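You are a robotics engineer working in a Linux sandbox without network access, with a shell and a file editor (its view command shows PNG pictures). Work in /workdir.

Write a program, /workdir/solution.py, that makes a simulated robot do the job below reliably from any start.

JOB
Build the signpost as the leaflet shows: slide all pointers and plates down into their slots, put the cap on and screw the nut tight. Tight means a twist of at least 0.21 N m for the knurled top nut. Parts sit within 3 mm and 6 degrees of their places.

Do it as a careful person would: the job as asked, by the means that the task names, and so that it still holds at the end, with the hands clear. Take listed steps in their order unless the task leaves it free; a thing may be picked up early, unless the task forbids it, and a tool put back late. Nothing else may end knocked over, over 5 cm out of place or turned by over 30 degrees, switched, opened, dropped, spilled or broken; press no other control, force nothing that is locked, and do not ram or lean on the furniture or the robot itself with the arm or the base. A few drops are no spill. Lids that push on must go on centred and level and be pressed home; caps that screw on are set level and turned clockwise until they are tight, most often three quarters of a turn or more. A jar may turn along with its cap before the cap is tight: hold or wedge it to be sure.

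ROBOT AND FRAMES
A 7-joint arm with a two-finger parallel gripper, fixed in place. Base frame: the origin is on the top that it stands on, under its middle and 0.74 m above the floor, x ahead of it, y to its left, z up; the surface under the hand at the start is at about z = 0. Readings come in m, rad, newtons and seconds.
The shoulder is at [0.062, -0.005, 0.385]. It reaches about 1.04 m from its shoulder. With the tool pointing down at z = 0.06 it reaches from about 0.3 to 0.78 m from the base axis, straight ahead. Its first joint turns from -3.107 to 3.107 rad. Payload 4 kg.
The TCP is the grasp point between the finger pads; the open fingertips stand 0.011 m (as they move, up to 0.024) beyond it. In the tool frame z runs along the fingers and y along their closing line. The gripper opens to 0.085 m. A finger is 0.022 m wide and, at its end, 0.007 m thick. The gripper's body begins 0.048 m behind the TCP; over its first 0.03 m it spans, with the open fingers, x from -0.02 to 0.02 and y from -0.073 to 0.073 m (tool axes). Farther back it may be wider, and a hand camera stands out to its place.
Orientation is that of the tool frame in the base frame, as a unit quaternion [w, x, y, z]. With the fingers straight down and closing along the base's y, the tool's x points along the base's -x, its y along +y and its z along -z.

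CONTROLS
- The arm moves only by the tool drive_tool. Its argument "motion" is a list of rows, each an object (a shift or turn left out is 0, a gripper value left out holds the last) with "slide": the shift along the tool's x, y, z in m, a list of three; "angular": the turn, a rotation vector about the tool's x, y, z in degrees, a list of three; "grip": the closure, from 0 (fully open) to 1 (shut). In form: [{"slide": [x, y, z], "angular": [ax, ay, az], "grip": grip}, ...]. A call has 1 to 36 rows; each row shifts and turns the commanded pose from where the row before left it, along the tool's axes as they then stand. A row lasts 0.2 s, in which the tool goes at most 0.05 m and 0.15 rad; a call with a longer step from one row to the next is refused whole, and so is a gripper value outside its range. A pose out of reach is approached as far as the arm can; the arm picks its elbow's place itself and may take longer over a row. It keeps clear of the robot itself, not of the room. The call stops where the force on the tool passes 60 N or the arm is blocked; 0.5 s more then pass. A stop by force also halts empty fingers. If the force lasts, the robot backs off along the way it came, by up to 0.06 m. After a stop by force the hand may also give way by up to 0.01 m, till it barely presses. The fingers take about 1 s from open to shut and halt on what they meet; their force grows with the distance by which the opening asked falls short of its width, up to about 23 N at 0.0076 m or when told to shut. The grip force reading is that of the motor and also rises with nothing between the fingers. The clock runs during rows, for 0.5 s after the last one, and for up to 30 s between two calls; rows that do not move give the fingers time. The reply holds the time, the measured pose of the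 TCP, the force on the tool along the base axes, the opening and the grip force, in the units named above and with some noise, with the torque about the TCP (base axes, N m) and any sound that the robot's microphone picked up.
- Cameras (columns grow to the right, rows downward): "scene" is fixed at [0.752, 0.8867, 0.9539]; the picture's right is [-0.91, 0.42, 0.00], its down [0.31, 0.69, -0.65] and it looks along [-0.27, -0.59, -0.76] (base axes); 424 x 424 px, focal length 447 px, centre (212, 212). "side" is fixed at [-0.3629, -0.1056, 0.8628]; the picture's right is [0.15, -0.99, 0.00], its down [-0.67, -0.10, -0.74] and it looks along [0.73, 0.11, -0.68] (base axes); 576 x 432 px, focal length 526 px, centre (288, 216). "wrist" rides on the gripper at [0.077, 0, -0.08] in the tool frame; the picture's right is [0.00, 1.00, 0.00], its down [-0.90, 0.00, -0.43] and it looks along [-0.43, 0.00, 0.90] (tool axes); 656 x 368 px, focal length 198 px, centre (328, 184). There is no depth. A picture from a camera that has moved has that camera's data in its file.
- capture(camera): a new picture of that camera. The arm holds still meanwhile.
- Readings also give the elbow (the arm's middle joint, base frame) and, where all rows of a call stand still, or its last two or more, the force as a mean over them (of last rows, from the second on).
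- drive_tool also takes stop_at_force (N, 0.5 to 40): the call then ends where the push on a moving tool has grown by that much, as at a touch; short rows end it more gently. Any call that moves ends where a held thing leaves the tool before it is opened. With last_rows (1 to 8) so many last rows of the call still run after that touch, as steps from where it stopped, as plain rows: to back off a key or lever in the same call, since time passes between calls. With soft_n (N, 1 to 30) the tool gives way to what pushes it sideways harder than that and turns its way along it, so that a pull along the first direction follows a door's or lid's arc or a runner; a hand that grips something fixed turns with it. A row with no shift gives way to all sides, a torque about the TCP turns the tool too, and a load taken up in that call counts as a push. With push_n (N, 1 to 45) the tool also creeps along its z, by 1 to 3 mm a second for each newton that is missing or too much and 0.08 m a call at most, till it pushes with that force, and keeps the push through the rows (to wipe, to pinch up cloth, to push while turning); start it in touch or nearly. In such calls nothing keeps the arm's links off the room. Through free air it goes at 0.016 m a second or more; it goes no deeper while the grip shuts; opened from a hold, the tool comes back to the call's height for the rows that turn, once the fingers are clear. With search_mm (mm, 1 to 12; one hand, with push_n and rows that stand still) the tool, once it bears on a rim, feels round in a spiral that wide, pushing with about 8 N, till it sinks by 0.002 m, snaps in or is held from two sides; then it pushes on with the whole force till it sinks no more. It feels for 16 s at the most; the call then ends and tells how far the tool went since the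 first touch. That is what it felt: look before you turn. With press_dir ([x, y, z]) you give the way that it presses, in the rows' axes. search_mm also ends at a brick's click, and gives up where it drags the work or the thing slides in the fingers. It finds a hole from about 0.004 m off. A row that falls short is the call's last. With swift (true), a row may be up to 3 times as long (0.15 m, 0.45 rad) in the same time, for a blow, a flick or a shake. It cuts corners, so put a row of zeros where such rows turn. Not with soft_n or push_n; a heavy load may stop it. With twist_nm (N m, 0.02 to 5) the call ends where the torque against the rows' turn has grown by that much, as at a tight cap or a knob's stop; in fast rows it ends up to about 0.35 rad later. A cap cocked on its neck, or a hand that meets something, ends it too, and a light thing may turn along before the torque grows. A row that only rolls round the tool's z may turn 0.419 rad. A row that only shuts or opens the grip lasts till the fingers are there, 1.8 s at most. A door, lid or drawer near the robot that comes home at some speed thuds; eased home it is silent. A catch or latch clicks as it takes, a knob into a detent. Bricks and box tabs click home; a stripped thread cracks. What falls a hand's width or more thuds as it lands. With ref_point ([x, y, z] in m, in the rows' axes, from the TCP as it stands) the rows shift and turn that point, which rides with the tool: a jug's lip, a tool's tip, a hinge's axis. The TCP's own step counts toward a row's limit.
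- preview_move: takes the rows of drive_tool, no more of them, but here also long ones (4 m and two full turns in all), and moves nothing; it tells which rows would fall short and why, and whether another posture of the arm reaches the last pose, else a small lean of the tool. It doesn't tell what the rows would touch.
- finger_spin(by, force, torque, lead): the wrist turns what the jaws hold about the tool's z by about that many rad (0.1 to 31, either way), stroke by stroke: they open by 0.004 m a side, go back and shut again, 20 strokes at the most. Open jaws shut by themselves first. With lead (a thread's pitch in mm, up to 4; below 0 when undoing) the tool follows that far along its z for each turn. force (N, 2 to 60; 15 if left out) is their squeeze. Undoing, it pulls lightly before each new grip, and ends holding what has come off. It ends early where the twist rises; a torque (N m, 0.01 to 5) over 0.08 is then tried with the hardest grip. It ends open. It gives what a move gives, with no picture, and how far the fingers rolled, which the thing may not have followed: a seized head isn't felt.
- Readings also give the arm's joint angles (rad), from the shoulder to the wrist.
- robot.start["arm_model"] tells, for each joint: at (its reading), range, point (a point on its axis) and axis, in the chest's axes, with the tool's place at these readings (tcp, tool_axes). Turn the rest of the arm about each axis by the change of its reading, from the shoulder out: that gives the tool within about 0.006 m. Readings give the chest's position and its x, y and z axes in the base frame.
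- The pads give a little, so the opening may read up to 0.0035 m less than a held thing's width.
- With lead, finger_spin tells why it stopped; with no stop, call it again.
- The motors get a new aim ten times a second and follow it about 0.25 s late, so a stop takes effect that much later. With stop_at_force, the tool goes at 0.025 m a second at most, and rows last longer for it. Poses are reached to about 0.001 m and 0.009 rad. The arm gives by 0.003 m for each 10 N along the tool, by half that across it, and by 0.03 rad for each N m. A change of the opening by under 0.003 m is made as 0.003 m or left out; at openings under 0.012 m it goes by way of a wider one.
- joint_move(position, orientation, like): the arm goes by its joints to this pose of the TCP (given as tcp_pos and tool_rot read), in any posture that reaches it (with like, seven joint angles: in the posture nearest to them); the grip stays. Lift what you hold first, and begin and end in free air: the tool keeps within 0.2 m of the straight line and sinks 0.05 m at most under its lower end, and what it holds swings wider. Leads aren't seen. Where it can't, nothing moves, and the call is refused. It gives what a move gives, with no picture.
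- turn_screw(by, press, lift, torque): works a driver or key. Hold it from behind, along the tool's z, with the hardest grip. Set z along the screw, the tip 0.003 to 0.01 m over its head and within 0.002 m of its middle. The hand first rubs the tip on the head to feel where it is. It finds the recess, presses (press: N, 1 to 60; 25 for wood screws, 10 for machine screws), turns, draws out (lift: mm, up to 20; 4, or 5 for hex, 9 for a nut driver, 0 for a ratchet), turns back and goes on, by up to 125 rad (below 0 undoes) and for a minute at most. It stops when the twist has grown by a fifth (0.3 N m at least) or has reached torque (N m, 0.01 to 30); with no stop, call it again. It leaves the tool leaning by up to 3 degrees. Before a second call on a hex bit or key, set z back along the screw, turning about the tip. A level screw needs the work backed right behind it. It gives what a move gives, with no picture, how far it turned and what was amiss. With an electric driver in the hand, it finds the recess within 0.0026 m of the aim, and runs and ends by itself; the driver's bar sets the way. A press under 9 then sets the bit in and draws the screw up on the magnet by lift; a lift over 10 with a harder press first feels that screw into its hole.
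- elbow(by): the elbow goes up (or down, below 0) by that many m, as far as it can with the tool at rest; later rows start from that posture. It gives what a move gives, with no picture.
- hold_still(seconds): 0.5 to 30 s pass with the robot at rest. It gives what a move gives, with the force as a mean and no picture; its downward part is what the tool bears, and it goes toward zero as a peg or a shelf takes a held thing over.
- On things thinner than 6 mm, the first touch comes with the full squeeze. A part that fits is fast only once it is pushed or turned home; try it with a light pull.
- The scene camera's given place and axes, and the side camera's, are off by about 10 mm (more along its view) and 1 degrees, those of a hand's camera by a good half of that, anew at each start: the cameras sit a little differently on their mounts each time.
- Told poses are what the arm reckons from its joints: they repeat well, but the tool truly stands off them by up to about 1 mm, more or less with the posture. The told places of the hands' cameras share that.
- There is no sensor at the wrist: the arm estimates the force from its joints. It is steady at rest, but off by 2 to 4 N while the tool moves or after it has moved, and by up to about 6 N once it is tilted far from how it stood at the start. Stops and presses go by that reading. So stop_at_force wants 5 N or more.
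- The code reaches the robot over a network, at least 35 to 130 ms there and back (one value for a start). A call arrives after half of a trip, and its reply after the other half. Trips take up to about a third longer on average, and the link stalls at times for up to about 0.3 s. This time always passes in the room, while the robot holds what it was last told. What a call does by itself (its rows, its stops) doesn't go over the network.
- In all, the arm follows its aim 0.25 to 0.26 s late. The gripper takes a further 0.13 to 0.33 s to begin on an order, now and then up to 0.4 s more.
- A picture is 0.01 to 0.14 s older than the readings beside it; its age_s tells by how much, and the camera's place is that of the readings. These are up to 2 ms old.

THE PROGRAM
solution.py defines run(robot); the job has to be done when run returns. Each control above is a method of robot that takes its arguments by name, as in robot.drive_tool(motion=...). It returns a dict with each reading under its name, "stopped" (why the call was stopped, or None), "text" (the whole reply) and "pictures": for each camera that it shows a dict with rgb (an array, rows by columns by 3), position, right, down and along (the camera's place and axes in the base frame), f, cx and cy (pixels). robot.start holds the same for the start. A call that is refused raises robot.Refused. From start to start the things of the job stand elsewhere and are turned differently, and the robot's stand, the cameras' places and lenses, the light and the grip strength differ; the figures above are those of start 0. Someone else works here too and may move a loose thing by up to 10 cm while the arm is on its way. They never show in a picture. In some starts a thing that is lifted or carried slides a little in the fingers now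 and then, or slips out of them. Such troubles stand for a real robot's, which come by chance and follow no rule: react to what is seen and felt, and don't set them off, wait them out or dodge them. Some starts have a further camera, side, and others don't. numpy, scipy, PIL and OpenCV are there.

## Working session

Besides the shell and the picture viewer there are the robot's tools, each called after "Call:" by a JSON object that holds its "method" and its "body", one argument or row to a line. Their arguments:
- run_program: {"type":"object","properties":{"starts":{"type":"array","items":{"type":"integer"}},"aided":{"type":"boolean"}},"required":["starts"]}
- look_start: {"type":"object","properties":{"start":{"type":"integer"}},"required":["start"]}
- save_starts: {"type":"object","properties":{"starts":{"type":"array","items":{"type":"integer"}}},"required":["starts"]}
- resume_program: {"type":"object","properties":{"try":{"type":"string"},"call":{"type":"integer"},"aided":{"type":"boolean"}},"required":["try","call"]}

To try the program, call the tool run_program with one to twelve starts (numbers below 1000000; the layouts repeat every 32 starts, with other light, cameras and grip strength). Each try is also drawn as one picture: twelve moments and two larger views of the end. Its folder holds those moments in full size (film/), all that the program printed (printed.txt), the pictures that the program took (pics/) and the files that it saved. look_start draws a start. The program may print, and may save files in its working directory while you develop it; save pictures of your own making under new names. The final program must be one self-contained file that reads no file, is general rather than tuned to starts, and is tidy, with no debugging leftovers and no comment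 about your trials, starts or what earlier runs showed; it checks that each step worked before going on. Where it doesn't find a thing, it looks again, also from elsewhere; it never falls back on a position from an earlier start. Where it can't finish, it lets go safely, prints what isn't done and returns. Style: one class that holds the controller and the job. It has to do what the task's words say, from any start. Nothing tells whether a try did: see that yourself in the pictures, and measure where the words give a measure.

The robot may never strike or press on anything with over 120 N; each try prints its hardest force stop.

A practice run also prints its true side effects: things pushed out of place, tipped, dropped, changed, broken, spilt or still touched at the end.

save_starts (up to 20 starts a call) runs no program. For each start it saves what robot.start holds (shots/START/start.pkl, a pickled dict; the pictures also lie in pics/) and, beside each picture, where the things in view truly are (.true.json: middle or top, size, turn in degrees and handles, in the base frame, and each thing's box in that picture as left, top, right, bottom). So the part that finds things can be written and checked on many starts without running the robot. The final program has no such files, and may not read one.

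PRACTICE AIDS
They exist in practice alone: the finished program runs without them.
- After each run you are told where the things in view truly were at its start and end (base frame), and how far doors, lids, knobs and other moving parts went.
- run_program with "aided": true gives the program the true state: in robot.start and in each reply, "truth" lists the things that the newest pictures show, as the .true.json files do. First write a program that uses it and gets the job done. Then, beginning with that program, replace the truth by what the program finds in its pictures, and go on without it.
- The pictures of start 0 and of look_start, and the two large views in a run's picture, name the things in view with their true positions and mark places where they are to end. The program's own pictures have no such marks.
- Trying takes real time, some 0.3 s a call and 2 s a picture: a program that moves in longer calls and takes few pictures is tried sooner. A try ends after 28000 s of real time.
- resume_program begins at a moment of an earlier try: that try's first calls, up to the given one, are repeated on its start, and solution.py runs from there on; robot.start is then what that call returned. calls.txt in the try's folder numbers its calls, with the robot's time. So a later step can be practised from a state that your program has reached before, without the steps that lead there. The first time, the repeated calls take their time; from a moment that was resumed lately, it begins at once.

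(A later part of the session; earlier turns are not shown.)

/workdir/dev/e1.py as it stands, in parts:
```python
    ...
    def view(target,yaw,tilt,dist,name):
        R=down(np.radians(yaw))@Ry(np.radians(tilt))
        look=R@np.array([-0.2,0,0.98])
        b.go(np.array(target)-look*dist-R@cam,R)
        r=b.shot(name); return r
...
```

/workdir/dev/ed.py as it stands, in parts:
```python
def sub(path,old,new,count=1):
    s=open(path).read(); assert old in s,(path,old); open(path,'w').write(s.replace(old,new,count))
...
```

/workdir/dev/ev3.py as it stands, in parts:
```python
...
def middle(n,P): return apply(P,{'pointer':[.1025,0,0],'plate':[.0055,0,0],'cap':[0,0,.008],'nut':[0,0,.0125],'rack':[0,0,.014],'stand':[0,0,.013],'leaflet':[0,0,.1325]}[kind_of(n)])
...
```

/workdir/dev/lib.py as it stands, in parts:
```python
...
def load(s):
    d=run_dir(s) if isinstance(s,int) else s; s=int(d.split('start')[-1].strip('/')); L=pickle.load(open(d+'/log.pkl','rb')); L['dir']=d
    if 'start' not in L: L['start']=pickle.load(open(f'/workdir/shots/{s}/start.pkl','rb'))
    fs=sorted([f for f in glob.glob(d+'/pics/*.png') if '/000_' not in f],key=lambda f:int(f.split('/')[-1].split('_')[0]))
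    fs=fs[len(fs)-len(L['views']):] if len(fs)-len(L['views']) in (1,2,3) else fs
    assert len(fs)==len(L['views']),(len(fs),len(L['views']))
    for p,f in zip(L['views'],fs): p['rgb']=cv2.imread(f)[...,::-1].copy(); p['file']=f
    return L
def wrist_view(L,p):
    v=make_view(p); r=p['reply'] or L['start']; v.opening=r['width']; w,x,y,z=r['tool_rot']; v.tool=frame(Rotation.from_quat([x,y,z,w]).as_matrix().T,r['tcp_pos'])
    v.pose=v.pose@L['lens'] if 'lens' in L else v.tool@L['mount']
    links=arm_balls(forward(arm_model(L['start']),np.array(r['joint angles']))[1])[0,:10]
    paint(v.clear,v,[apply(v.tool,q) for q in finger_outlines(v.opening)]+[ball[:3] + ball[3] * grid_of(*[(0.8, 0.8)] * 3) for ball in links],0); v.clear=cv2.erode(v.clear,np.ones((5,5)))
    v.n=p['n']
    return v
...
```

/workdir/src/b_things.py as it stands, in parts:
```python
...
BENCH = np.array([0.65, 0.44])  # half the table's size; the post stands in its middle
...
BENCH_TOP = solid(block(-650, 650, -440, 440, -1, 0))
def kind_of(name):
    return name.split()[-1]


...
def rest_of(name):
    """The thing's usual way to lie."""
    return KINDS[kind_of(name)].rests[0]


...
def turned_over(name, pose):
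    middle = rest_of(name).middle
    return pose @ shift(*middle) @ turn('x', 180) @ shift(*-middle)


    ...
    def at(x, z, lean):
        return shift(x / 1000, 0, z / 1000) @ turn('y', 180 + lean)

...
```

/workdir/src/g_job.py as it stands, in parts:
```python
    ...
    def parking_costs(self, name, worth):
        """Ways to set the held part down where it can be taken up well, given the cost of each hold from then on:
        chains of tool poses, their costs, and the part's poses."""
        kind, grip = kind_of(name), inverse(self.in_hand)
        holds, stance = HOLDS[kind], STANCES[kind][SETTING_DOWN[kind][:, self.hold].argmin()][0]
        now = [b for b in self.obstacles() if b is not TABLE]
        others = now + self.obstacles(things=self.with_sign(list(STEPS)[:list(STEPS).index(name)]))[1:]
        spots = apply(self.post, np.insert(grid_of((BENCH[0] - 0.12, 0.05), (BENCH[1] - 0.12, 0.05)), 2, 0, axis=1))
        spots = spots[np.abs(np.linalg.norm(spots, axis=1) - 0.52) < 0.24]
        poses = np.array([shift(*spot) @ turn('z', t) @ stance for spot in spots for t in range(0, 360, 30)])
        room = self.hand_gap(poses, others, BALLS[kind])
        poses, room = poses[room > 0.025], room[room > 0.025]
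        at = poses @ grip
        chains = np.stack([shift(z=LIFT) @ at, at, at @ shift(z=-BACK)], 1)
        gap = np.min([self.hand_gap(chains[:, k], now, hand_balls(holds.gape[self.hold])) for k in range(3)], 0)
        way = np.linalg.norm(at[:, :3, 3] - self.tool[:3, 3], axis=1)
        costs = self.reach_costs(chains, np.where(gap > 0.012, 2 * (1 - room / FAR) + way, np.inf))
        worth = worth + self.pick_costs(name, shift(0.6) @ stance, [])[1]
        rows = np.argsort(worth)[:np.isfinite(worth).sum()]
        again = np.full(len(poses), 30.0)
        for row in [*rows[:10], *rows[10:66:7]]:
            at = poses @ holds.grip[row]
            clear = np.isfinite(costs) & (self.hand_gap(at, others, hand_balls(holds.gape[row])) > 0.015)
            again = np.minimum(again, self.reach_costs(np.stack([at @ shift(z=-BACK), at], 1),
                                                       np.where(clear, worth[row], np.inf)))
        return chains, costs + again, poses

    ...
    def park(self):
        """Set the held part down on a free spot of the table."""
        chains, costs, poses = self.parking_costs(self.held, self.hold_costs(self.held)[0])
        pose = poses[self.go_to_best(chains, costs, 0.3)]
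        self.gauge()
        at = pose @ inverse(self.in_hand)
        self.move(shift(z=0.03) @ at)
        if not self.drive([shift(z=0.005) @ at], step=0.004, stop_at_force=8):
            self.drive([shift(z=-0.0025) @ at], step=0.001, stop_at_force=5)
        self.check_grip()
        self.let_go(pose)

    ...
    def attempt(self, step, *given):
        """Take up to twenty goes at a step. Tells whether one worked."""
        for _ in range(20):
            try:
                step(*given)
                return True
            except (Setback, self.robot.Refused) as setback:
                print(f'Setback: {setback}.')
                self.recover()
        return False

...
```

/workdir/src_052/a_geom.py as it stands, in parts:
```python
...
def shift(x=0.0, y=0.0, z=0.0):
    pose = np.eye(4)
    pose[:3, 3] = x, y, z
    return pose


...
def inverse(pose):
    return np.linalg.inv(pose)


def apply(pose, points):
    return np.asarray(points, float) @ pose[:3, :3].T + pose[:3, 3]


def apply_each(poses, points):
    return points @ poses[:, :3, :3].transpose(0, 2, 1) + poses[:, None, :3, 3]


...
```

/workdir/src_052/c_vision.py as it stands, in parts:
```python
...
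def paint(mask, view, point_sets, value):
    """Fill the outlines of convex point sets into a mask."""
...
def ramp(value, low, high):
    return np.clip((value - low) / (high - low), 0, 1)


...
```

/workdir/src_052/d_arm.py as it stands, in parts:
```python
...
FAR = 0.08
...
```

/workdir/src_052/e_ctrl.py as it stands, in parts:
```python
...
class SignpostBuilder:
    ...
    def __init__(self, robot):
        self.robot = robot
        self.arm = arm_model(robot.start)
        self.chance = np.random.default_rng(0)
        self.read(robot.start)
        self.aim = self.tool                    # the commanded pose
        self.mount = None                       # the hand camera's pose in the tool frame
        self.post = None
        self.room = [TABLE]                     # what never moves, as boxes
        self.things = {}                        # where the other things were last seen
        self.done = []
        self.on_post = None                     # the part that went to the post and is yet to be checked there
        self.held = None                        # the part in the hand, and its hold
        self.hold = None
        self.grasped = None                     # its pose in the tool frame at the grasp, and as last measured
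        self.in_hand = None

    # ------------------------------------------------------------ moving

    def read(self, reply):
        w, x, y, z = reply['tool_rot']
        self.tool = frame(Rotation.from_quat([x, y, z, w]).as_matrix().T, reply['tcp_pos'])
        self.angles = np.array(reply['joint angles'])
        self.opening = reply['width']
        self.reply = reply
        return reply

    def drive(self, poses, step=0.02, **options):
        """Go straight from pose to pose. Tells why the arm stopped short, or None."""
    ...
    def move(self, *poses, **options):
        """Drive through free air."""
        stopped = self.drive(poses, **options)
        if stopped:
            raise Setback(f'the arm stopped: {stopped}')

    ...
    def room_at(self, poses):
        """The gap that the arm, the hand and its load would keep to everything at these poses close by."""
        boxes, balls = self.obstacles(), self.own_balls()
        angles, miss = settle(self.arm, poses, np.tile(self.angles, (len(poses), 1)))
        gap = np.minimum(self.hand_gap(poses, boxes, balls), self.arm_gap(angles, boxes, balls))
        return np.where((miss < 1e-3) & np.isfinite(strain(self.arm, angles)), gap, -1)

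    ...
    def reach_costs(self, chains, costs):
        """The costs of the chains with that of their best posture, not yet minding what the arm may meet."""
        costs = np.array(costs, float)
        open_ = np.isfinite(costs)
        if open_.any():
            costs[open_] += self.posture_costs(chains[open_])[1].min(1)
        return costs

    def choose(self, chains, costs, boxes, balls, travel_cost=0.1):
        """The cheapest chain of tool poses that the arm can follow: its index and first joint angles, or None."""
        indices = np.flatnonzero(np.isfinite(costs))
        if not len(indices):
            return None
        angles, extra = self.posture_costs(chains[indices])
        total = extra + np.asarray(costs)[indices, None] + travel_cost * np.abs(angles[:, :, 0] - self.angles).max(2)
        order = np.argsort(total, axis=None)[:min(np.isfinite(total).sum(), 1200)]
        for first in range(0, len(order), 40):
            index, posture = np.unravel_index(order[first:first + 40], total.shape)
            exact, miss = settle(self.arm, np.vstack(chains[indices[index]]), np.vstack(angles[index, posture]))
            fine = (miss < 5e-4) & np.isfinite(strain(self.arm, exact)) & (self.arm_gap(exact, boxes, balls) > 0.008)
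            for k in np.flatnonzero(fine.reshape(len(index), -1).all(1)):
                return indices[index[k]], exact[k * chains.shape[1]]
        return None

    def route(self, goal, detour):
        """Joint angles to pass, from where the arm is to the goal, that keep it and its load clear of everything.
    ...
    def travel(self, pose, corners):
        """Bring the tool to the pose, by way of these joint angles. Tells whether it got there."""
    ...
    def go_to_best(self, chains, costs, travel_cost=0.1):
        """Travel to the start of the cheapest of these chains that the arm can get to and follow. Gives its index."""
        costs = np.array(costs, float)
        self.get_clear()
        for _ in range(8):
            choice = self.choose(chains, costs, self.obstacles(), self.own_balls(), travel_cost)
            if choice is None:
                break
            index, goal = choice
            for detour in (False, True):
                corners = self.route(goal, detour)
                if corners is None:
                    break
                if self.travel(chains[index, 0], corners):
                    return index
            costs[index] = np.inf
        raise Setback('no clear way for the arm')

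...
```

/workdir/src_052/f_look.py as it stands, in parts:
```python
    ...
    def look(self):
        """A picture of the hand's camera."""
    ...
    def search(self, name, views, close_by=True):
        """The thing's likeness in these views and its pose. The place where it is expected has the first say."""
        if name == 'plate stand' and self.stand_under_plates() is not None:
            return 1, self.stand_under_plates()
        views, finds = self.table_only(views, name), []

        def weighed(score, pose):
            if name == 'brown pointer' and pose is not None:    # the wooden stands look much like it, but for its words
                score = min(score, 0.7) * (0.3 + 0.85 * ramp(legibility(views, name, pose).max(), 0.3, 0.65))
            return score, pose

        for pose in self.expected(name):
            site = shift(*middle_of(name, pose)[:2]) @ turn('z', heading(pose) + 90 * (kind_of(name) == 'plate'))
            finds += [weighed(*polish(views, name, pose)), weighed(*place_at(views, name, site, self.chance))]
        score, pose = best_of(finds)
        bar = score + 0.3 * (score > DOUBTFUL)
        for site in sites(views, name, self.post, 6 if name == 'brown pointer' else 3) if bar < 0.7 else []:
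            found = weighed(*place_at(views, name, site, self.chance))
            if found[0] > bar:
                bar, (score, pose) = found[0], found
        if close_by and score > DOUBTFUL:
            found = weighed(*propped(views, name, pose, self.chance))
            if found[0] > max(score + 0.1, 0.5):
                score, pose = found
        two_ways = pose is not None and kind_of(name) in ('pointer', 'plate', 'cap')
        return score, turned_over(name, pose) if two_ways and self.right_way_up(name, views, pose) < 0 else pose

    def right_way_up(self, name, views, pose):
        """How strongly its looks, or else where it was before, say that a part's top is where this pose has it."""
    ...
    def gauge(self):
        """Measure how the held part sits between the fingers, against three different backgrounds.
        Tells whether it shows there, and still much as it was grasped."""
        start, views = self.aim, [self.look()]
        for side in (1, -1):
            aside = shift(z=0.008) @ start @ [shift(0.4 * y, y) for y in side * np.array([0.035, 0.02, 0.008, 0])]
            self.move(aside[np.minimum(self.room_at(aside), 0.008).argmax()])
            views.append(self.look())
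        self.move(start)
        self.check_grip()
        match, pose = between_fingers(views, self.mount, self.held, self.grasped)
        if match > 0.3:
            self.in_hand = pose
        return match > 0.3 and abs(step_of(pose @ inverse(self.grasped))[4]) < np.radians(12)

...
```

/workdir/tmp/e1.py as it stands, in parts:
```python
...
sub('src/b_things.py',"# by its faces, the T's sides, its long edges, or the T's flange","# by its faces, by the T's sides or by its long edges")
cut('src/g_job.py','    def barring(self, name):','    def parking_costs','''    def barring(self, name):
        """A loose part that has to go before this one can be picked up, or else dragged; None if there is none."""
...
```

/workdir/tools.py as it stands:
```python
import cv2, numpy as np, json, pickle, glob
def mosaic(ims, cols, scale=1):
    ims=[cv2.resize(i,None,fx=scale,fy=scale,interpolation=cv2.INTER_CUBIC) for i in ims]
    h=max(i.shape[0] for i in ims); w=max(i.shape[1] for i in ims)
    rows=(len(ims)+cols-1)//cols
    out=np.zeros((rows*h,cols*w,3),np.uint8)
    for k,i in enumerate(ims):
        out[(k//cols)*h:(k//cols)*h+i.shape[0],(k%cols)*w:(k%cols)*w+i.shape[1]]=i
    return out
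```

```bash
cd /workdir && sed -n 270,530p src/c_vision.py
```

```text
        alone = [pose for pose, _ in max(ways, key=lambda way: sum(match for _, match in way))]
        post, top = alone[0], POST.points[POST.points[:, 2] > 0.1][::4]
        marks = [project(view, apply(pose, top)) for view, pose in zip(views, alone)]

        def mark_errors(x):
            points = apply(post_at(x), top)
            error = np.concatenate([(project(view, points) - mark).ravel() for view, mark in zip(views, marks)])
            return error, np.ones(len(error))
        for scale in (20, 5, 2):
            x = adjust(mark_errors, x, sigma, scale)
    for span in (3, 3, 2, 1.5, 1.2, 1.2):
        pairs = [sharp_edges(view, POST, post_at(x), span) for view in views]
        weights = np.concatenate([p[3] for p in pairs])
        x = adjust(lambda x: (np.concatenate([misfit(view, post_at(x), p) for view, p in zip(views, pairs)]), weights),
                   x, sigma, 0.4 * span)
    pose = post_at(x)
    return mount @ nudge(x[:6]), pose, np.mean([edge_match(view, POST, pose, pose[None])[0] for view in views])


def surround(view, shape, pose):
    """Points, in the shape's frame, that this view shows just outside its outline."""
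    own, _, normals = seen_edges(view, shape, pose)
    points, eye = apply(pose, own), view.pose[:3, 3]
    width = 0.002 + 2 * np.linalg.norm(points - eye, axis=1, keepdims=True) / view.focal
    both = np.vstack([points + side * width * (normals @ view.pose[:3, :2].T) for side in (1, -1)])
    return apply(inverse(pose), both[~blocked(shape, pose, eye, both, np.inf)])


def shown_size(view, shape, pose):
    """How large the view shows the shape: the root of its unhidden area in pixels."""
    pixels = project(view, apply(pose, shape.core))
    share = lookup(view.clear, pixels).mean()
    if share < 0.3 or np.abs(pixels).max() > 3000:
        return 0
    area = cv2.contourArea(cv2.convexHull(pixels.astype(np.float32)))
    return share * np.sqrt(area + 0.5 * np.ptp(pixels, axis=0).max())


def best_views(views, shape, pose, count):
    sizes = [shown_size(view, shape, pose) for view in views]
    return [views[k] for k in np.argsort(sizes)[::-1][:count] if sizes[k] > 0]


def contrast(views, shape, colour, pose, poses):
    """For poses near the given one: how much more the shape has of the colour than its surround."""
    sums = np.zeros((2, 2, len(poses)))
    for view in views:
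        weight = np.sqrt(shown_size(view, shape, pose))
        for side, points in enumerate((shape.core, surround(view, shape, pose))):
            if len(points):
                pixels = project(view, apply_each(poses, points))
                sums[side] += [weight * lookup(image, pixels).mean(1) for image in (shade(view, colour), view.clear)]
    inside, outside = sums[:, 0] / (sums[:, 1] + 0.3)
    return inside - outside


def likeness(views, shape, colour, pose):
    """How well the views show the shape at this pose, by its colour and by its edges (about 1 at best)."""
    if not views:
        return 0
    edges = np.average([edge_match(view, shape, pose, pose[None])[0] for view in views],
                       weights=[shown_size(view, shape, pose) + 1e-6 for view in views])
    return 0.5 * (contrast(views, shape, colour, pose, pose[None])[0] + edges)


def climb(score, about, own, sigma, chance):
    """The step for which the pose about @ step @ own scores best, from ever narrower random steps."""
    mean, spread = np.zeros(6), np.array(sigma, float)
    for _ in range(8):
        steps = mean + spread * chance.normal(size=(150, 6))
        steps[0] = mean
        value = score(about @ nudge(mean) @ own, about @ nudges(steps) @ own) - 0.004 * ((steps / sigma) ** 2).sum(1)
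        best = steps[np.argsort(value)[-15:]]
        mean, spread = best.mean(0), 0.7 * np.sqrt(((best - mean) ** 2).mean(0)) + 0.15 * spread
    return mean


def between_fingers(views, mount, name, grasped):
    """A held part's pose in the tool frame, given that in which it was grasped, and how well it matches. Between the
    pads it can only slide and pivot in their plane. The hand has moved between the views, so most of them share no
    edges but the part's."""
    kind = kind_of(name)
    shape, pads = FINE.get(kind, KINDS[kind].shape), shift(z=0.008)
    views = [SimpleNamespace(**{**vars(view), 'pose': mount}) for view in views]
    tensors = np.array([slopes(view) for view in views])
    median = (tensors[..., :1] + tensors[..., 2:]).argsort(0)[(len(views) - 1) // 2]
    steady = SimpleNamespace(**{**vars(views[0]), 'maps': {'slopes': np.take_along_axis(tensors, median[None], 0)[0]}})
    own, sight = inverse(pads) @ grasped, unit((grasped[:3, 3] - mount[:3, 3]) * [1, 0, 1])
    band = grid_of((0.008, 0.0004)) * np.r_[np.cross([0, 1, 0], sight), 0, 0, 0]
    pivots = np.radians(np.r_[-26:0:2, -1, 0, 1, 2:27:2]) if kind != 'nut' else [0]
    cells = np.array([(0, 0, z, 0, pivot, 0) for z in np.arange(-0.006, 0.028, 0.003) for pivot in pivots])
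    merits = np.concatenate([edge_match(steady, shape, pads @ nudge(cell) @ own, pads @ nudges(cell + band) @ own)
                             for cell in cells])
    steps, size, finds = (cells[:, None] + band).reshape(-1, 6), explained(steady, shape, grasped)[1], []
    for sigma, doubt in SLIPS if kind != 'nut' else SLIPS[:2]:
        left = merits - 0.01 * ((steps / sigma) ** 2).sum(1)
        for _ in range(4):
            start = steps[left.argmax()]
            left[(np.abs(steps - start) < [0.002, 1, 0.004, 1, 0.04, 1]).all(1)] = -np.inf
            pose = fit(shape, grasped, views, sigma, (1.5, 1.2, 1.2), about=pads, start=start)
            unlikely = doubt + 0.01 * ((step_of(inverse(pads) @ pose @ inverse(own)) / sigma) ** 2).sum()
            finds.append((0.25 + explained(steady, shape, pose)[0] / size - unlikely, pose))
    return best_of(finds)


def sites(views, name, post, count):
    """Places and headings on the table where the views show the thing's colour in about its size, best first."""
    _, (length, width), levels, _ = KINDS[kind_of(name)]
    cell = 0.005
    ground = np.dstack(np.meshgrid(*[np.arange(-half, half, cell) for half in BENCH]))
    found = seen = 0
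    for view in views:
        for level in levels:
            if level not in view.maps:
                view.maps[level] = project(view, apply(post, np.insert(ground, 2, level, axis=2))).astype(np.float32)
            found = found + lookup(shade(view, colour_of(name)), view.maps[level])
            seen = seen + lookup(view.clear, view.maps[level])
    plan = found / (seen + 0.5)
    reach = int((np.hypot(length, width) / 2 + 0.03) / cell)
    x, y = np.meshgrid(*[np.arange(-reach, reach + 1) * cell] * 2)
    headings, votes = np.arange(0, 180, 10), []
    for angle in np.radians(headings):
        out = np.maximum(np.abs(x * np.cos(angle) + y * np.sin(angle)) - length / 2,
                         np.abs(y * np.cos(angle) - x * np.sin(angle)) - width / 2)
        inner, outer = out < 0, (out > 0.012) & (out < 0.03)
        votes.append(cv2.filter2D(plan, -1, inner / inner.sum() - outer / outer.sum(), borderType=cv2.BORDER_CONSTANT))
    votes, found = np.array(votes), []
    for _ in range(count):
        k, row, column = np.unravel_index(votes.argmax(), votes.shape)
        if votes[k, row, column] < max(0.03, 0.25 * found[0][1] if found else 0):
            break
        found.append((post @ shift(*ground[row, column]) @ turn('z', headings[k]), votes[k, row, column]))
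        votes[:, np.linalg.norm(ground - ground[row, column], axis=2) < 0.25 * length + 0.02] = 0
    return [site for site, _ in found]


def hole_shown(views, pose):
    """How clearly the views that face the nut's underside show a dark hole in it, each from -1 to 1."""
    marks, total = apply(pose, np.vstack([np.zeros(3), lathe([(7.5, 0)], 8)[0]])), 0
    for view in views:
        facing = -unit(apply(inverse(pose), view.pose[:3, 3]))[2]
        middle, *ring = lookup(tints(view), project(view, marks))[:, 2]
        total += ramp(facing, 0.2, 0.5) * np.clip(4 * (min(ring) - middle), -1, 1)
    return total


def polish(views, name, pose):
    """The thing's pose on the edges near this pose, and its likeness there."""
    shape, _, _, rests = KINDS[kind_of(name)]
    near = best_views(views, shape, pose, 5)
    if not near:
        return 0, pose
    way = max(rests, key=lambda way: abs(0.01 + way.pose[2, :3] @ pose[2, :3]))
    sigma = np.r_[0.008, 0.008, way.sigma[0], [way.sigma[1:].max()] * 2, 0.1]
    pose = fit(shape, pose, near[:3], sigma, (4, 3, 2, 1.5), about=shift(*apply(pose, way.middle)))
    sunk = max(0, -0.003 - apply(pose, np.vstack(shape.corners))[:, 2].min())
    score = likeness(near, shape, colour_of(name), pose) - 25 * sunk - 0.03 * (way is not rests[0])
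    return score + (0.15 * hole_shown(near, pose) / len(near) if shape is NUT else 0), pose


def place_at(views, name, site, chance):
    """The thing's likeliest pose near a site, and its likeness there."""
    shape, (length, width), _, rests = KINDS[kind_of(name)]
    colour, tries = colour_of(name), []
    for way, degrees in [(way, degrees) for way in rests for degrees in way.headings]:
        about = site @ turn('z', degrees) @ shift(*apply(way.pose, way.middle))
        own = inverse(about) @ site @ turn('z', degrees) @ way.pose
        near = best_views(views, shape, about @ own, 5)
        if near:
            sigma = np.r_[0.006 + 0.08 * length, 0.008 + 0.3 * width, way.sigma, 0.08 + (0.003 + 0.1 * width) / length]
            step = climb(lambda pose, poses: contrast(near, shape, colour, pose, poses), about, own, sigma, chance)
            tries += [polish(near, name, about @ nudge(step) @ turn('z', off) @ own) for off in (0, -8, 8)]
    score, pose = best_of(tries)
    if pose is not None and shape is NUT:
        others = [turn('z', degrees) @ way.pose for way in rests for degrees in way.headings]
        return best_of(tries + [polish(views, name, shift(*middle_of(name, pose)[:2]) @ other) for other in others])
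    if pose is None or kind_of(name) not in ALIKE:
        return score, pose
    tries = [polish(views, name, pose @ other) for other in ALIKE[kind_of(name)]]
    near = best_views(views, shape, pose, 3)
    edges = np.array([sum(explained(view, FINE[kind_of(name)], pose)[0] for view in near) for _, pose in tries])
    return tries[np.argmax([score for score, _ in tries] + 0.3 * edges / max(edges.max(), 1))]


def propped(views, name, pose, chance):
    """The part's likeliest pose near this one if it leans or lies on something, and its likeness there."""
    shape, (length, _), _, _ = KINDS[kind_of(name)]
    near, middle, tries = best_views(views, shape, pose, 3), shift(*middle_of(name, pose)), []
    about = shift(z=0.008) @ middle @ turn('z', heading(pose) * (shape is POINTER))
    pitch = min(1, 0.07 / length)               # a long thing slopes less along its length

    def score(pose, poses):
        edges = np.mean([edge_match(view, shape, pose, poses) for view in near], 0)
        return contrast(near, shape, colour_of(name), pose, poses) + edges
    for side, tilt in product(np.radians(range(0, 360, 45)), (0.25, 0.7)):
        own = spin(tilt * np.array([np.cos(side), pitch * np.sin(side), 0])) @ inverse(about) @ shift(z=0.008) @ pose
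        step = climb(score, about, own, np.array([0.005, 0.005, 0.007, 0.2, 0.2 * pitch, 0.25 * pitch]), chance)
        tries.append(polish(near, name, about @ nudge(step) @ own))
    return best_of(tries)


def best_of(finds):
    return max(finds, key=lambda found: found[0], default=(0, None))


def without(views, shape, pose, outside=False):
    """The views with this shape blanked out, or all that lies outside it."""
    cut = []
    for view in views:
        mask = paint(np.zeros(view.clear.shape, np.uint8), view, [apply(pose, c) for c in shape.corners], 1)
        keep = 1 - cv2.dilate(1 - mask if outside else mask, np.ones((3, 3)))
        tints(view)
        maps = {key: image for key, image in view.maps.items() if key == 'tints' or not isinstance(key, str)}
        cut.append(SimpleNamespace(**{**vars(view), 'clear': view.clear * keep, 'maps': maps}))
    return cut


def legibility(views, name, pose):
    """For each view that shows a pointer at this pose: how well its words match the right way up and upside down."""
    words = np.zeros((60, 520), np.uint8)
    cv2.putText(words, WORDS[name], (10, 40), cv2.FONT_HERSHEY_SIMPLEX, 1.2, 255, 4, cv2.LINE_AA)
    left, _, width, _ = cv2.boundingRect(words)
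    patterns = [cv2.GaussianBlur(cv2.resize(words[:, left:left + width].astype(np.float32), size,
                                            interpolation=cv2.INTER_AREA), (0, 0), 2)
                for size in product((276, 284, 292), (46, 53, 60))]
    matches = [(0, 0)]
    for view in best_views(views, POINTER, pose, 3):
        side = 1 if apply(inverse(pose), view.pose[:3, 3])[1] > 0 else -1
        x, z = np.meshgrid(np.arange(25, 188, 0.5)[::-side], np.arange(18, -18, -0.5))
        pixels = project(view, apply(pose, np.dstack([x, np.full(x.shape, 2 * side), z]) / 1000))
        face = lookup(view.rgb, pixels)[..., 1]
        ink = (face - np.median(face)) * lookup(view.clear, pixels) * (-1 if name == 'yellow pointer' else 1)
        matches.append([max(cv2.matchTemplate(ink[::way, ::way].copy(), pattern, cv2.TM_CCOEFF_NORMED).max()
                            for pattern in patterns) for way in (1, -1)])
    return np.array(matches)


def recess_lead(view, pose):
    """How much better a view from close by shows the cap's recess and hole at this pose than with it turned over."""
    eye = apply(inverse(pose), view.pose[:3, 3])
    this_way, other_way = (explained(view, CAP_MARKS, way)[0] for way in (pose, turned_over('post cap', pose)))
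    return (this_way - other_way) * ramp(abs(unit(eye)[2]), 0.2, 0.5) * (np.linalg.norm(eye) < 0.33)


def top_heaviness(views, pose):
    """How much bolder the house name plate's top line is than its bottom line, as far as the views show its face."""
    y, z = np.meshgrid(np.arange(-26, 26, 0.5), np.arange(15, 27))
    lead = 0
    for view in best_views(views, PLATE, pose, 3):
        if unit(apply(inverse(pose), view.pose[:3, 3]))[0] > 0.3:
            lines = [np.dstack([np.full(y.shape, 11), y, way * z]) / 1000 for way in (1, -1)]
            pixels = project(view, apply(pose, lines))
            top, bottom = lookup(tints(view), pixels)[..., 2].std(2).mean(1)
            lead += (top - bottom) * (lookup(view.clear, pixels).min() > 0.99)
    return lead
```

```bash
cd /workdir && cat dev/lib.py dev/debug.py dev/trace.py dev/full.py dev/ed.py && cat tmp/a.py && cat nt.sh sb.sh && ls dev
```

```text
import sys,glob,pickle,json,time,types
sys.path.insert(0,'/workdir')
exec(''.join(open(f).read() for f in sorted(glob.glob('/workdir/src/*.py'))))
from tools import mosaic
def truth_pose(t):
    k=kind_of(t['name']); p=shift(*t['centre'])@turn('z',t['yaw'])
    return p@{'pointer':shift(-.1025),'plate':shift(-.0055),'cap':shift(z=-.008),'nut':shift(z=-.0125)}.get(k,np.eye(4))
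def run_dir(s):
    return sorted(glob.glob(f'/workdir/runs/00[6-9]_start{s}'))[0]
def load(s):
    d=run_dir(s) if isinstance(s,int) else s; s=int(d.split('start')[-1].strip('/')); L=pickle.load(open(d+'/log.pkl','rb')); L['dir']=d
    if 'start' not in L: L['start']=pickle.load(open(f'/workdir/shots/{s}/start.pkl','rb'))
    fs=sorted([f for f in glob.glob(d+'/pics/*.png') if '/000_' not in f],key=lambda f:int(f.split('/')[-1].split('_')[0]))
    fs=fs[len(fs)-len(L['views']):] if len(fs)-len(L['views']) in (1,2,3) else fs
    assert len(fs)==len(L['views']),(len(fs),len(L['views']))
    for p,f in zip(L['views'],fs): p['rgb']=cv2.imread(f)[...,::-1].copy(); p['file']=f
    return L
def wrist_view(L,p):
    v=make_view(p); r=p['reply'] or L['start']; v.opening=r['width']; w,x,y,z=r['tool_rot']; v.tool=frame(Rotation.from_quat([x,y,z,w]).as_matrix().T,r['tcp_pos'])
    v.pose=v.pose@L['lens'] if 'lens' in L else v.tool@L['mount']
    links=arm_balls(forward(arm_model(L['start']),np.array(r['joint angles']))[1])[0,:10]
    paint(v.clear,v,[apply(v.tool,q) for q in finger_outlines(v.opening)]+[ball[:3] + ball[3] * grid_of(*[(0.8, 0.8)] * 3) for ball in links],0); v.clear=cv2.erode(v.clear,np.ones((5,5)))
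    v.n=p['n']
    return v
class Fake:
    def __init__(s,start): s.start=start
def overlay(v,items,box_=None,scale=6):
    im=np.clip(v.rgb[...,::-1],0,255).astype(np.uint8)
    x0,y0,x1,y1=box_ or (0,0,im.shape[1],im.shape[0])
    im=cv2.resize(im[y0:y1,x0:x1],None,fx=scale,fy=scale,interpolation=cv2.INTER_CUBIC)
    for it in items:
        shape,pose=it[:2]; col=it[2] if len(it)>2 else (0,255,0)
        _,px,_=seen_edges(v,shape,pose,it[3] if len(it)>3 else ())
        for p in px: cv2.circle(im,(int(((p[0]-x0+.5)*scale-.5)*16),int(((p[1]-y0+.5)*scale-.5)*16)),16 if scale>1.5 else 8,col,-1,cv2.LINE_AA,4)
    return im
def mm(step): return np.round(np.array(step)*[1e3,1e3,1e3,57.3,57.3,57.3],2)
np.set_printoptions(suppress=True,linewidth=200)
def state(L,n):
    b=SignpostBuilder(Fake(L['start'])); k=min(k for k in L['snaps'] if k>n) if max(L['snaps'])>n else max(L['snaps']); b.__dict__.update(L['snaps'][k]); b.room[0]=TABLE; return b
def pic(L,n):
    return wrist_view(L,[p for p in L['views'] if p['n']==n][0])

def angle_between(a,b): return np.degrees(np.arccos(np.clip(np.dot(a,b),-1,1)))


# ======== dev only
import pickle, time
LOG=[]
T0=time.time()
NOTES=open('notes.txt','w')
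def note(*a): print('[%4.0f|%4.0f]'%(LAST.get('clock',0),time.time()-T0),*a,file=NOTES,flush=True)
LAST={}
class Spy:
    def __init__(s,r): s.r=r; s.start=r.start; s.Refused=r.Refused; s.n=0; s.truth={t['name']:t for t in r.start.get('truth',[])}
    def __getattr__(s,name):
        def call(**k):
            try: rep=getattr(s.r,name)(**k)
            except s.r.Refused as e:
                note('REFUSED',name,e,'from',np.round(LAST['joint angles'],2),'to',np.round(k.get('like',[0]),2),np.round(k.get('position',[0]),3)); raise
            s.n+=1
            if 'clock' in rep: LAST.update(rep)
            if name=='joint_move' and not rep.get('stopped') and np.abs(np.array(rep['joint angles'])-k['like']).max()>.12: note('call',s.n,'POSTURE',np.round(k['like'],2),np.round(rep['joint angles'],2))
            for t in rep.get('truth',[]): s.truth[t['name']]=t
            if name=='capture':
                p=dict(list(rep['pictures'].values())[0]); p['cam']=k['camera']; p['n']=s.n; p['truth']=rep.get('truth'); p['reply']={a:b for a,b in LAST.items() if a not in('pictures','truth','text')}
                p['rgb']=None; LOG.append(p)
            if rep.get('sound') or 'sound' in rep.get('text',''): note('call',s.n,'SOUND',[l for l in rep['text'].split('\n') if 'sound' in l])
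            if rep.get('stopped'): note('call',s.n,name,'STOPPED',rep['stopped'])
            return rep
        return call
def save(extra):
    pickle.dump({'views':LOG,**extra},open('log.pkl','wb'))

def angle_between(a,b): return np.degrees(np.arccos(np.clip(np.dot(a,b),-1,1)))
import traceback
np.set_printoptions(suppress=True,linewidth=200)
def mm(step): return np.round(np.array(step)*[1e3,1e3,1e3,57.3,57.3,57.3],1)
def mid_true(n,P): return apply(P,{'pointer':[.1025,0,0],'plate':[.0055,0,0],'cap':[0,0,.008],'nut':[0,0,.0125],'rack':[0,0,.014],'stand':[0,0,.013],'leaflet':[0,0,.1325]}[kind_of(n)])
def versus(b,n,P):
    t=b.robot.truth.get(n)
    if P is None: return 'None'
    if t is None: return str((mid_true(n,P)*1000).round())
    per={'cap':90,'nut':1e-9,'stand':180}.get(kind_of(n),360)
    return 'd%s yaw%.0f tilt%.0f/%s'%(((mid_true(n,P)-t['centre'])*1000).round().astype(int),(heading(P)-t['yaw']+per/2)%per-per/2,angle_between(P[:3,2],UP),t['tilt'])
def hs(kind,h):
    H=HOLDS[kind]; g=H.grip[h]; z=-g[:3,2]
    return '(x%.0f z%.0f l%.0f%s%s%s)'%(g[0,3]*1000,g[2,3]*1000,np.degrees(np.arctan2(z[0],np.hypot(z[1],z[2]))),'' if H.fits[h] else '*',' edge' if kind=='pointer' and H.width[h]>.01 else ' T' if H.width[h]<.0039 else '',' tip' if H.tipped[h,2,2]<1 else '')
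def wrap(name,after):
    f=getattr(SignpostBuilder,name)
    def g(b,*a,**k):
        r=f(b,*a,**k)
        try: after(b,r,*a,**k)
        except Exception: note(traceback.format_exc())
        return r
    setattr(SignpostBuilder,name,g)
def snap(b):
    return {k:(dict(v) if isinstance(v,dict) else list(v) if isinstance(v,list) else v) for k,v in vars(b).items() if k in('post','mount','things','done','held','on_post','in_hand','grasped','hold','room','aim','tool','angles','opening')}
SNAPS={}
NOMINAL=frame([[0,1,0],[-.903,0,-.4297],[-.4297,0,.903]],[.077,0,-.08])
wrap('find_post',lambda b,r:note(b.robot.n,'post',b.post[:2,3].round(4),round(heading(b.post),1),'lens',mm(step_of(inverse(NOMINAL)@b.mount))))
wrap('refine_post',lambda b,r,v:note(b.robot.n,'post',b.post[:2,3].round(4),round(heading(b.post),1),'lens',mm(step_of(inverse(NOMINAL)@b.mount))))
SC={}; RU={}
_ru=legibility
def legibility(v,n,P):
    r=_ru(v,n,P); RU[n]='%.2f/%.2f'%tuple(r.max(0)); return r
wrap('search',lambda b,r,n,v,**k:SC.__setitem__(n,round(float(r[0]),2)))
def off(b,n):
    t=b.robot.truth.get(n); P=b.things.get(n)
    return P is None or SC[n]<.45 or (t is not None and np.abs(mid_true(n,P)-t['centre']).max()>.012)
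wrap('survey',lambda b,r,v,names:note(b.robot.n,'survey',*['| '+n[:5]+' %.2f '%SC[n]+versus(b,n,b.things.get(n)) for n in names if len(names)==1 or off(b,n)]))
wrap('press_down',lambda b,r,n,h:note(b.robot.n,'PRESSED',n,h))
wrap('screw',lambda b,r,h:note(b.robot.n,' screw',r))
wrap('locate',lambda b,r,n:note(b.robot.n,'locate',n,versus(b,n,b.things.get(n)),SC[n],RU.get(n,'')))
wrap('gauge',lambda b,r:note(b.robot.n,' gauge',hs(kind_of(b.held),b.hold),'w',b.opening,mm(step_of(b.in_hand@HOLDS[kind_of(b.held)].grip[b.hold])),versus(b,b.held,b.tool@b.in_hand),'m',*MATCH) or MATCH.clear())
MATCH=[]
_bf=between_fingers
def between_fingers(*a):
    r=_bf(*a); MATCH.append(round(r[0],2)); return r
wrap('let_go',lambda b,r,P:note(b.robot.n,' let go'))
wrap('height_on_post',lambda b,r,n:note(b.robot.n,'height',n,r and round(r*1000),versus(b,n,b.post@seat_of(n))))
IN=[None]
_feel=SignpostBuilder.feel_in
def feel(b,seat,depth):
    IN[0]=seat; IN[1:]=[[]]
    try: return _feel(b,seat,depth)
    finally:
        IN[0]=None; note(b.robot.n,'  steps',len(IN[1]),'sight',*SIGHT); SIGHT.clear()
        for l in IN[1]: print('         .',l,file=NOTES)
SignpostBuilder.feel_in=feel
SIGHT=[]
wrap('sight_post',lambda b,r,v:SIGHT.append((r@(b.post@IN[0])[:3,:3]*1000).round(1)[:2]))
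def stepped(b,r):
    if IN[0] is None: return
    foot=shift(z=UNDERSIDE[kind_of(b.held)]); G=b.post@shift(z=rise_of(b.held))@IN[0]@foot
    IN[1].append('%d %s lag%s F%s'%(b.robot.n,mm(step_of(inverse(G)@b.tool@b.in_hand@foot)),((b.tool[:3,3]-b.aim[:3,3])@G[:3,:3]*1000).round(1),(np.array(b.reply['force'])@G[:3,:3]).round(1)))
wrap('check_grip',stepped)
_rec=SignpostBuilder.recover
def rec(b):
    import sys; e=sys.exc_info()[1]
    note(b.robot.n,'SETBACK',str(e).replace('; the commanded pose is now the measured one',''),'@',' '.join(f.name for f in traceback.extract_tb(e.__traceback__) if f.name not in('g','feel','attempt'))); _rec(b)
SignpostBuilder.recover=rec
wrap('explore',lambda b,r,*a:note(b.robot.n,'  explored',r and len(r)))
wrap('drag',lambda b,r,n,*a:note(b.robot.n,'DRAGGED',n,b.things[n][:3,3].round(3)))
wrap('park',lambda b,r:note(b.robot.n,' parked'))
wrap('in_the_way',lambda b,r,n:r and note(b.robot.n,'in the way of',n,':',r))
_read=SignpostBuilder.read
def read_(b,reply):
    SNAPS[getattr(b.robot,'n',0)]=snap(b); return _read(b,reply)
SignpostBuilder.read=read_
def finish(b):
    save({'post':b.post,'mount':b.mount,'truth':b.robot.truth,'snaps':SNAPS,'start':{k:v for k,v in b.robot.start.items() if k not in('pictures','truth')}}); note('end',len(b.done))

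_lk=likeness
def likeness(v,sh,c,P):
    r=_lk(v,sh,c,P); LK[:]=[round(float(r),2),len(v),round(float(edge_match(v[0],sh,P,P[None])[0]),2) if len(v)==1 else None]; return r
LK=[]
wrap('pick',lambda b,r,n,v,e:note(b.robot.n,' picked',hs(kind_of(n),b.hold),'last',LK))
def run(robot):
    b=SignpostBuilder(Spy(robot))
    try: b.work()
    except Exception: note(traceback.format_exc())
    finally: finish(b)
def sub(path,old,new,count=1):
    s=open(path).read(); assert old in s,(path,old); open(path,'w').write(s.replace(old,new,count))
def cut(path,a,b,new):
    s=open(path).read(); i=s.index(a); j=s.index(b,i) if b else len(s); open(path,'w').write(s[:i]+new+s[j:])
exec(open('dev/show.py').read())
L=load('runs/052_start115'); name='brown pointer'
true=state(L,405).things[name]; ims=[]
for n in (209,248,250,296):
    b=state(L,n); L['mount']=b.mount
    v=pic(L,n); w=b.table_only([v],name)[0]
    ims.append(overlay(w,[(POINTER,true)],None,1)); ims.append(cv2.cvtColor((shade(w,'brown')*255).clip(0,255).astype(np.uint8),cv2.COLOR_GRAY2BGR))
    px=project(w,apply(true,POINTER.core)); t=lookup(tints(w),px); print(n,np.median(t,0).round(2),lookup(shade(w,'brown'),px).mean(), lookup(brown_lettering(w).astype(np.float32),px).mean())
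sheet(ims,2,'v.png')
#!/bin/sh
grep -v '^         \.' runs/$1/notes.txt | cut -c1-${2:-210}
#!/bin/sh
# setbacks etc. of a batch
for d in runs/$1_start*; do echo "== ${d#runs/}"; grep -E 'SETBACK|REFUSED|POSTURE|PRESSED|Traceback|Error|survey|SOUND|STOPPED' $d/notes.txt | grep -v -E 'changed by as much|torque asked|survey$' | sed 's/; the commanded pose is now the measured one//; s/@ attempt//; s/|.\{4\}\]/]/' | cut -c1-${2:-200}; done
base.py
calib0.py
calib1.py
calib2.py
debug.py
e1.py
e10.py
e2.py
e3.py
e4.py
e5.py
e6.py
e7.py
e8.py
e9.py
ed.py
ev1.py
ev2.py
ev3.py
full.py
gev.py
gev0.py
gnew.py
gsc.py
gset.py
gsh.py
gshow.py
gstat.py
gtruth.py
kin.py
lev.py
lev1.py
lev2.py
lev3.py
lev4.py
lev5.py
lib.py
lset.py
map.py
mc1.py
mkres.py
p2.py
p3.py
plan1.py
post0.py
post1.py
r1.py
r2.py
refs.py
show.py
stand.py
t1.py
t2.py
t3.py
t4.py
t_kin.py
toss.py
trace.py
```

```bash
cd /workdir && cat dev/lev.py dev/lev4.py dev/lev5.py dev/lset.py | head -150; df -h . | tail -1
```

```text
exec(open('/workdir/dev/lib.py').read())
def cases(path='/tmp/lset.pkl'):
    for o in pickle.load(open(path,'rb')):
        b=SignpostBuilder(Fake(o['start'])); b.__dict__.update(o['snap']); b.room[0]=TABLE
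        yield o,b,[wrist_view(o,p) for p in o['pics']]
# re-run the search at each logged locate of these kinds: python dev/lev4.py 'PATTERNS' kinds part
exec(open('/workdir/dev/lib.py').read()); import re
src=open('/workdir/dev/trace.py').read(); exec(src[src.index('def mid_true'):src.index('def hs')])
cases=[]
for d in sorted(sum((glob.glob('/workdir/runs/'+p) for p in sys.argv[1].split()),[])):
    for l in open(d+'/notes.txt'):
        m=re.match(r'\[.*?\] (\d+) (?:locate )?([a-z ]+?) (d\[|\{)',l)
        if m and m.group(2) in STEPS and kind_of(m.group(2)) in sys.argv[2]: cases.append((d,int(m.group(1)),m.group(2)))
L={'dir':None}
for d,n,name in cases[int(sys.argv[3])::2]:
    if L['dir']!=d: L=load(d)
    ps=[p for p in L['views'] if p['n']<=n][-2:]; b=state(L,ps[0]['n']-1); L['mount']=b.mount; vs=[wrist_view(L,p) for p in ps]
    b.robot.truth={t['name']:t for p in ps for t in p['truth'] or []}; t0=time.time()
    sc,P=b.search(name,vs); extra=''
    if P is not None:
        extra='up %.2f'%b.right_way_up(name,b.table_only(vs,name),P)
        if kind_of(name) in('cap','nut'):
            K=KINDS[kind_of(name)]
            extra=' '.join('%.2f'%max(polish(vs,name,shift(*middle_of(name,P)[:2])@turn('z',h)@r.pose)[0] for h in range(0,360,30)) for r in K[3])+' axis %s tyaw %s'%(P[:3,2].round(1),b.robot.truth[name]['yaw'])
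    print(d[14:],n,name[:6],'%.2f'%sc,versus(b,name,P),extra,'%.0fs'%(time.time()-t0),flush=True)
# leaning search at each logged locate: python dev/lev5.py 'PATTERNS' kinds part parts
exec(open('/workdir/dev/lev4.py').read().split("for d,n,name in cases")[0])
for d,n,name in cases[int(sys.argv[3])::int(sys.argv[4])]:
    if L['dir']!=d: L=load(d)
    ps=[p for p in L['views'] if p['n']<=n][-2:]; b=state(L,ps[0]['n']-1); L['mount']=b.mount; vs=[wrist_view(L,p) for p in ps]
    b.robot.truth={t['name']:t for p in ps for t in p['truth'] or []}
    sc,P=b.search(name,vs)
    if P is None: continue
    t0=time.time(); s2,Q=propped(b.table_only(vs,name),name,P,b.chance); s1=polish(b.table_only(vs,name),name,P)[0]
    print(d[14:],n,name[:6],'%.2f'%s1,versus(b,name,P),'| %+.2f'%(s2-s1),versus(b,name,Q),'ang %.0f'%np.degrees(np.linalg.norm(step_of(inverse(P)@Q)[3:])),'%.0fs'%(time.time()-t0),flush=True)
# collects the close-up pairs of runs: python dev/lset.py 'PATTERN' out.pkl
exec(open('/workdir/dev/lib.py').read())
out=[]
for d in sorted(sum((glob.glob('/workdir/runs/'+p) for p in sys.argv[1].split()),[])):
    try: L=load(d)
    except Exception as e: print(d,e); continue
    if L['post'] is None: continue
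    V=[p for p in L['views'] if p['cam']=='wrist']; used=set()
    for p,q in zip(V,V[1:]):
        b=state(L,p['n']-2)
        if b.post is None or b.held or b.on_post or p['n'] in used or len(b.things)<10 or not p['truth'] or not q['truth']: continue
        vs=[wrist_view(L,x) for x in (p,q)]
        for t in p['truth']:
            n=t['name']
            if n not in STEPS or n in b.done: continue
            px=[project(v,np.array(t['centre'])) for v in vs]; dist=[np.linalg.norm(v.pose[:3,3]-t['centre']) for v in vs]
            if all(np.linalg.norm(x-[328,124])<22 for x in px) and max(dist)<.45:
                P=truth_pose(t)
                if t['tilt']>1.5:
                    c=[s['things'][n] for k,s in L['snaps'].items() if n in s.get('things',{}) and k>=q['n']]
                    c=[Q for Q in c if np.linalg.norm(middle_of(n,Q)-t['centre'])<.004 and abs(angle_between(Q[:3,2],UP)-t['tilt'])<4]
                    if not c: continue
                    P=c[0]
                used|={p['n'],q['n']}
                out.append(dict(run=d.split('/')[-1],n=p['n'],name=n,true=P,pics=[{k:v for k,v in x.items() if k!='truth'} for x in (p,q)],mount=L['mount'],start=L['start'],snap=L['snaps'][max(k for k in L['snaps'] if k<=p['n'])]))
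pickle.dump(out,open(sys.argv[2],'wb'))
import collections; print(len(out),collections.Counter(o['name'] for o in out))
/dev/vda        252G  7.6G   74G  10% /
```

```bash
cd /workdir && cat > tmp/e.py <<'EOF'
exec(open('dev/ed.py').read())
E,F,G,C='src/e_ctrl.py','src/f_look.py','src/g_job.py','src/c_vision.py'
# 1
sub(G,"""        self.move(shift(z=0.03) @ at)
        if not self.drive([shift(z=0.005) @ at], step=0.004, stop_at_force=8):
""","""        if not self.drive([shift(z=0.03) @ at, shift(z=0.005) @ at], step=0.004, stop_at_force=8):
""")
sub(F,"""            self.move(aside[np.minimum(self.room_at(aside), 0.008).argmax()])
            views.append(self.look())
        self.move(start)
""","""            self.drive([aside[np.minimum(self.room_at(aside), 0.008).argmax()]])
            views.append(self.look())
        self.drive([start])
""")
# 2
sub(E,"""        self.in_hand = None

""","""        self.in_hand = None
        self.goal = self.tool                   # where the arm last set out for
        self.shunned = []                       # the goals after which the present step had a setback

""")
sub(E,"""        total = extra + np.asarray(costs)[indices, None] + travel_cost * np.abs(angles[:, :, 0] - self.angles).max(2)
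""","""        total = extra + np.asarray(costs)[indices, None] + travel_cost * np.abs(angles[:, :, 0] - self.angles).max(2)
        for goal in self.shunned:
            apart = np.linalg.norm((chains[indices, 0] - goal)[:, :3] * [0.15, 0.15, 0.15, 1], axis=(1, 2))
            total += 2 * ramp(apart, 0.08, 0)[:, None]
""")
sub(E,"""            index, goal = choice
            for detour in (False, True):
                corners = self.route(goal, detour)
                if corners is None:
                    break
                if self.travel(chains[index, 0], corners):
""","""            index, angles = choice
            self.goal = chains[index, 0]
            for detour in (False, True):
                corners = self.route(angles, detour)
                if corners is None:
                    break
                if self.travel(self.goal, corners):
""")
sub(G,"""        for _ in range(20):
            try:
                step(*given)
                return True
            except (Setback, self.robot.Refused) as setback:
                print(f'Setback: {setback}.')
""","""        self.shunned = []
        for _ in range(20):
            try:
                step(*given)
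                return True
            except (Setback, self.robot.Refused) as setback:
                print(f'Setback: {setback}.')
                self.shunned.append(self.goal)
""")
# 3
sub(G,"""        way = np.linalg.norm(at[:, :3, 3] - self.tool[:3, 3], axis=1)
        costs = self.reach_costs(chains, np.where(gap > 0.012, 2 * (1 - room / FAR) + way, np.inf))
""","""        way = np.linalg.norm(at[:, :3, 3] - self.tool[:3, 3], axis=1)
        inset = (BENCH - np.abs(apply_each(inverse(self.post) @ poses, rest_of(name).middle[None])[:, 0, :2])).min(1)
        costs = 2 * (1 - room / FAR) + way + 3 * ramp(inset, 0.25, 0.12)        # well away from the table's edges
        costs = self.reach_costs(chains, np.where(gap > 0.012, costs, np.inf))
""")
# 4
sub(F,"""        two_ways = pose is not None and kind_of(name) in ('pointer', 'plate', 'cap')
        return score, turned_over(name, pose) if two_ways and self.right_way_up(name, views, pose) < 0 else pose
""","""        two_ways = pose is not None and kind_of(name) in ('pointer', 'plate', 'cap')
        upside_down = two_ways and self.right_way_up(name, views if close_by else [], pose) < 0
        return score, turned_over(name, pose) if upside_down else pose
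""")
# 6
sub(C,"""    for side, tilt in product(np.radians(range(0, 360, 45)), (0.25, 0.7)):
""","""    for side, tilt in product(np.radians(range(0, 360, 45)), (0.25, 0.7)) if near else ():
""")
EOF
python tmp/e.py && awk 'length>120' src/*.py
```

```text
(no output)
```

```bash
cd /workdir && export OMP_NUM_THREADS=1 OPENBLAS_NUM_THREADS=1 && cat > tmp/wood.py <<'EOF'
exec(open('/workdir/dev/lib.py').read())
# how much the reference changes if only pixels on the bench top are used
def ref(view,mask):
    level=np.log(view.rgb+8); r,g,b=level.transpose(2,0,1)
    wood=level[(r>g+.1)&(g>b+.15)&(view.clear*mask>0)]
    if len(wood)<=500: return None
    return np.median(wood[wood[:,1]>=np.median(wood[:,1])],axis=0)
for s in (112,113,115,118,120):
    L=load('runs/052_start%d'%s); D=[]
    for p in L['views'][8:]:
        if p['cam']!='wrist': continue
        v=wrist_view(L,p); m=paint(np.zeros(v.clear.shape,np.uint8),v,[apply(L['post'],BENCH_TOP.corners[0])],1)
        a,b=ref(v,1),ref(v,m)
        if a is None or b is None: print(p['n'],'few',a is None,b is None); continue
        d=a-b; D.append((p['n'],d[0]-d[1],d[2]-d[1],d[1],m.mean(),b[1],a[1]))
    D=np.array(D); print(s,len(D),'pct |dv|',np.percentile(np.abs(D[:,3]),[50,80,90,97,100]).round(2),'|dr|',np.percentile(np.abs(D[:,1]),[50,90,100]).round(3),'|db|',np.percentile(np.abs(D[:,2]),[50,90,100]).round(3),'std table ref',D[:,5].std().round(2),'all',D[:,6].std().round(2))
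    if s==115: print(D[np.isin(D[:,0],(209,211,248,250,296,332,334))].round(2))
EOF
python tmp/wood.py
```

```text
112 175 pct |dv| [0.03 0.09 0.11 0.15 0.38] |dr| [0.012 0.045 0.067] |db| [0.017 0.076 0.123] std table ref 0.09 all 0.1
113 144 pct |dv| [0.02 0.05 0.07 0.09 0.15] |dr| [0.008 0.024 0.063] |db| [0.009 0.029 0.112] std table ref 0.08 all 0.08
115 320 pct |dv| [0.03 0.09 0.13 0.23 0.51] |dr| [0.018 0.053 0.14 ] |db| [0.01  0.036 0.183] std table ref 0.07 all 0.1
[[209.     0.03  -0.03  -0.08   0.38   5.38   5.3 ]
 [211.     0.01  -0.01  -0.04   0.53   5.29   5.26]
 [248.     0.1   -0.08  -0.44   0.34   5.38   4.94]
 [250.     0.03  -0.03  -0.09   0.26   5.33   5.24]
 [296.     0.03  -0.01  -0.04   0.54   5.4    5.36]
 [332.     0.03  -0.03  -0.11   0.29   5.29   5.18]
 [334.     0.09  -0.08  -0.33   0.37   5.42   5.09]]
118 123 pct |dv| [0.03 0.07 0.08 0.14 0.16] |dr| [0.013 0.028 0.057] |db| [0.01  0.029 0.106] std table ref 0.07 all 0.08
120 141 pct |dv| [0.04 0.07 0.09 0.14 0.42] |dr| [0.007 0.019 0.114] |db| [0.013 0.03  0.169] std table ref 0.07 all 0.08
```

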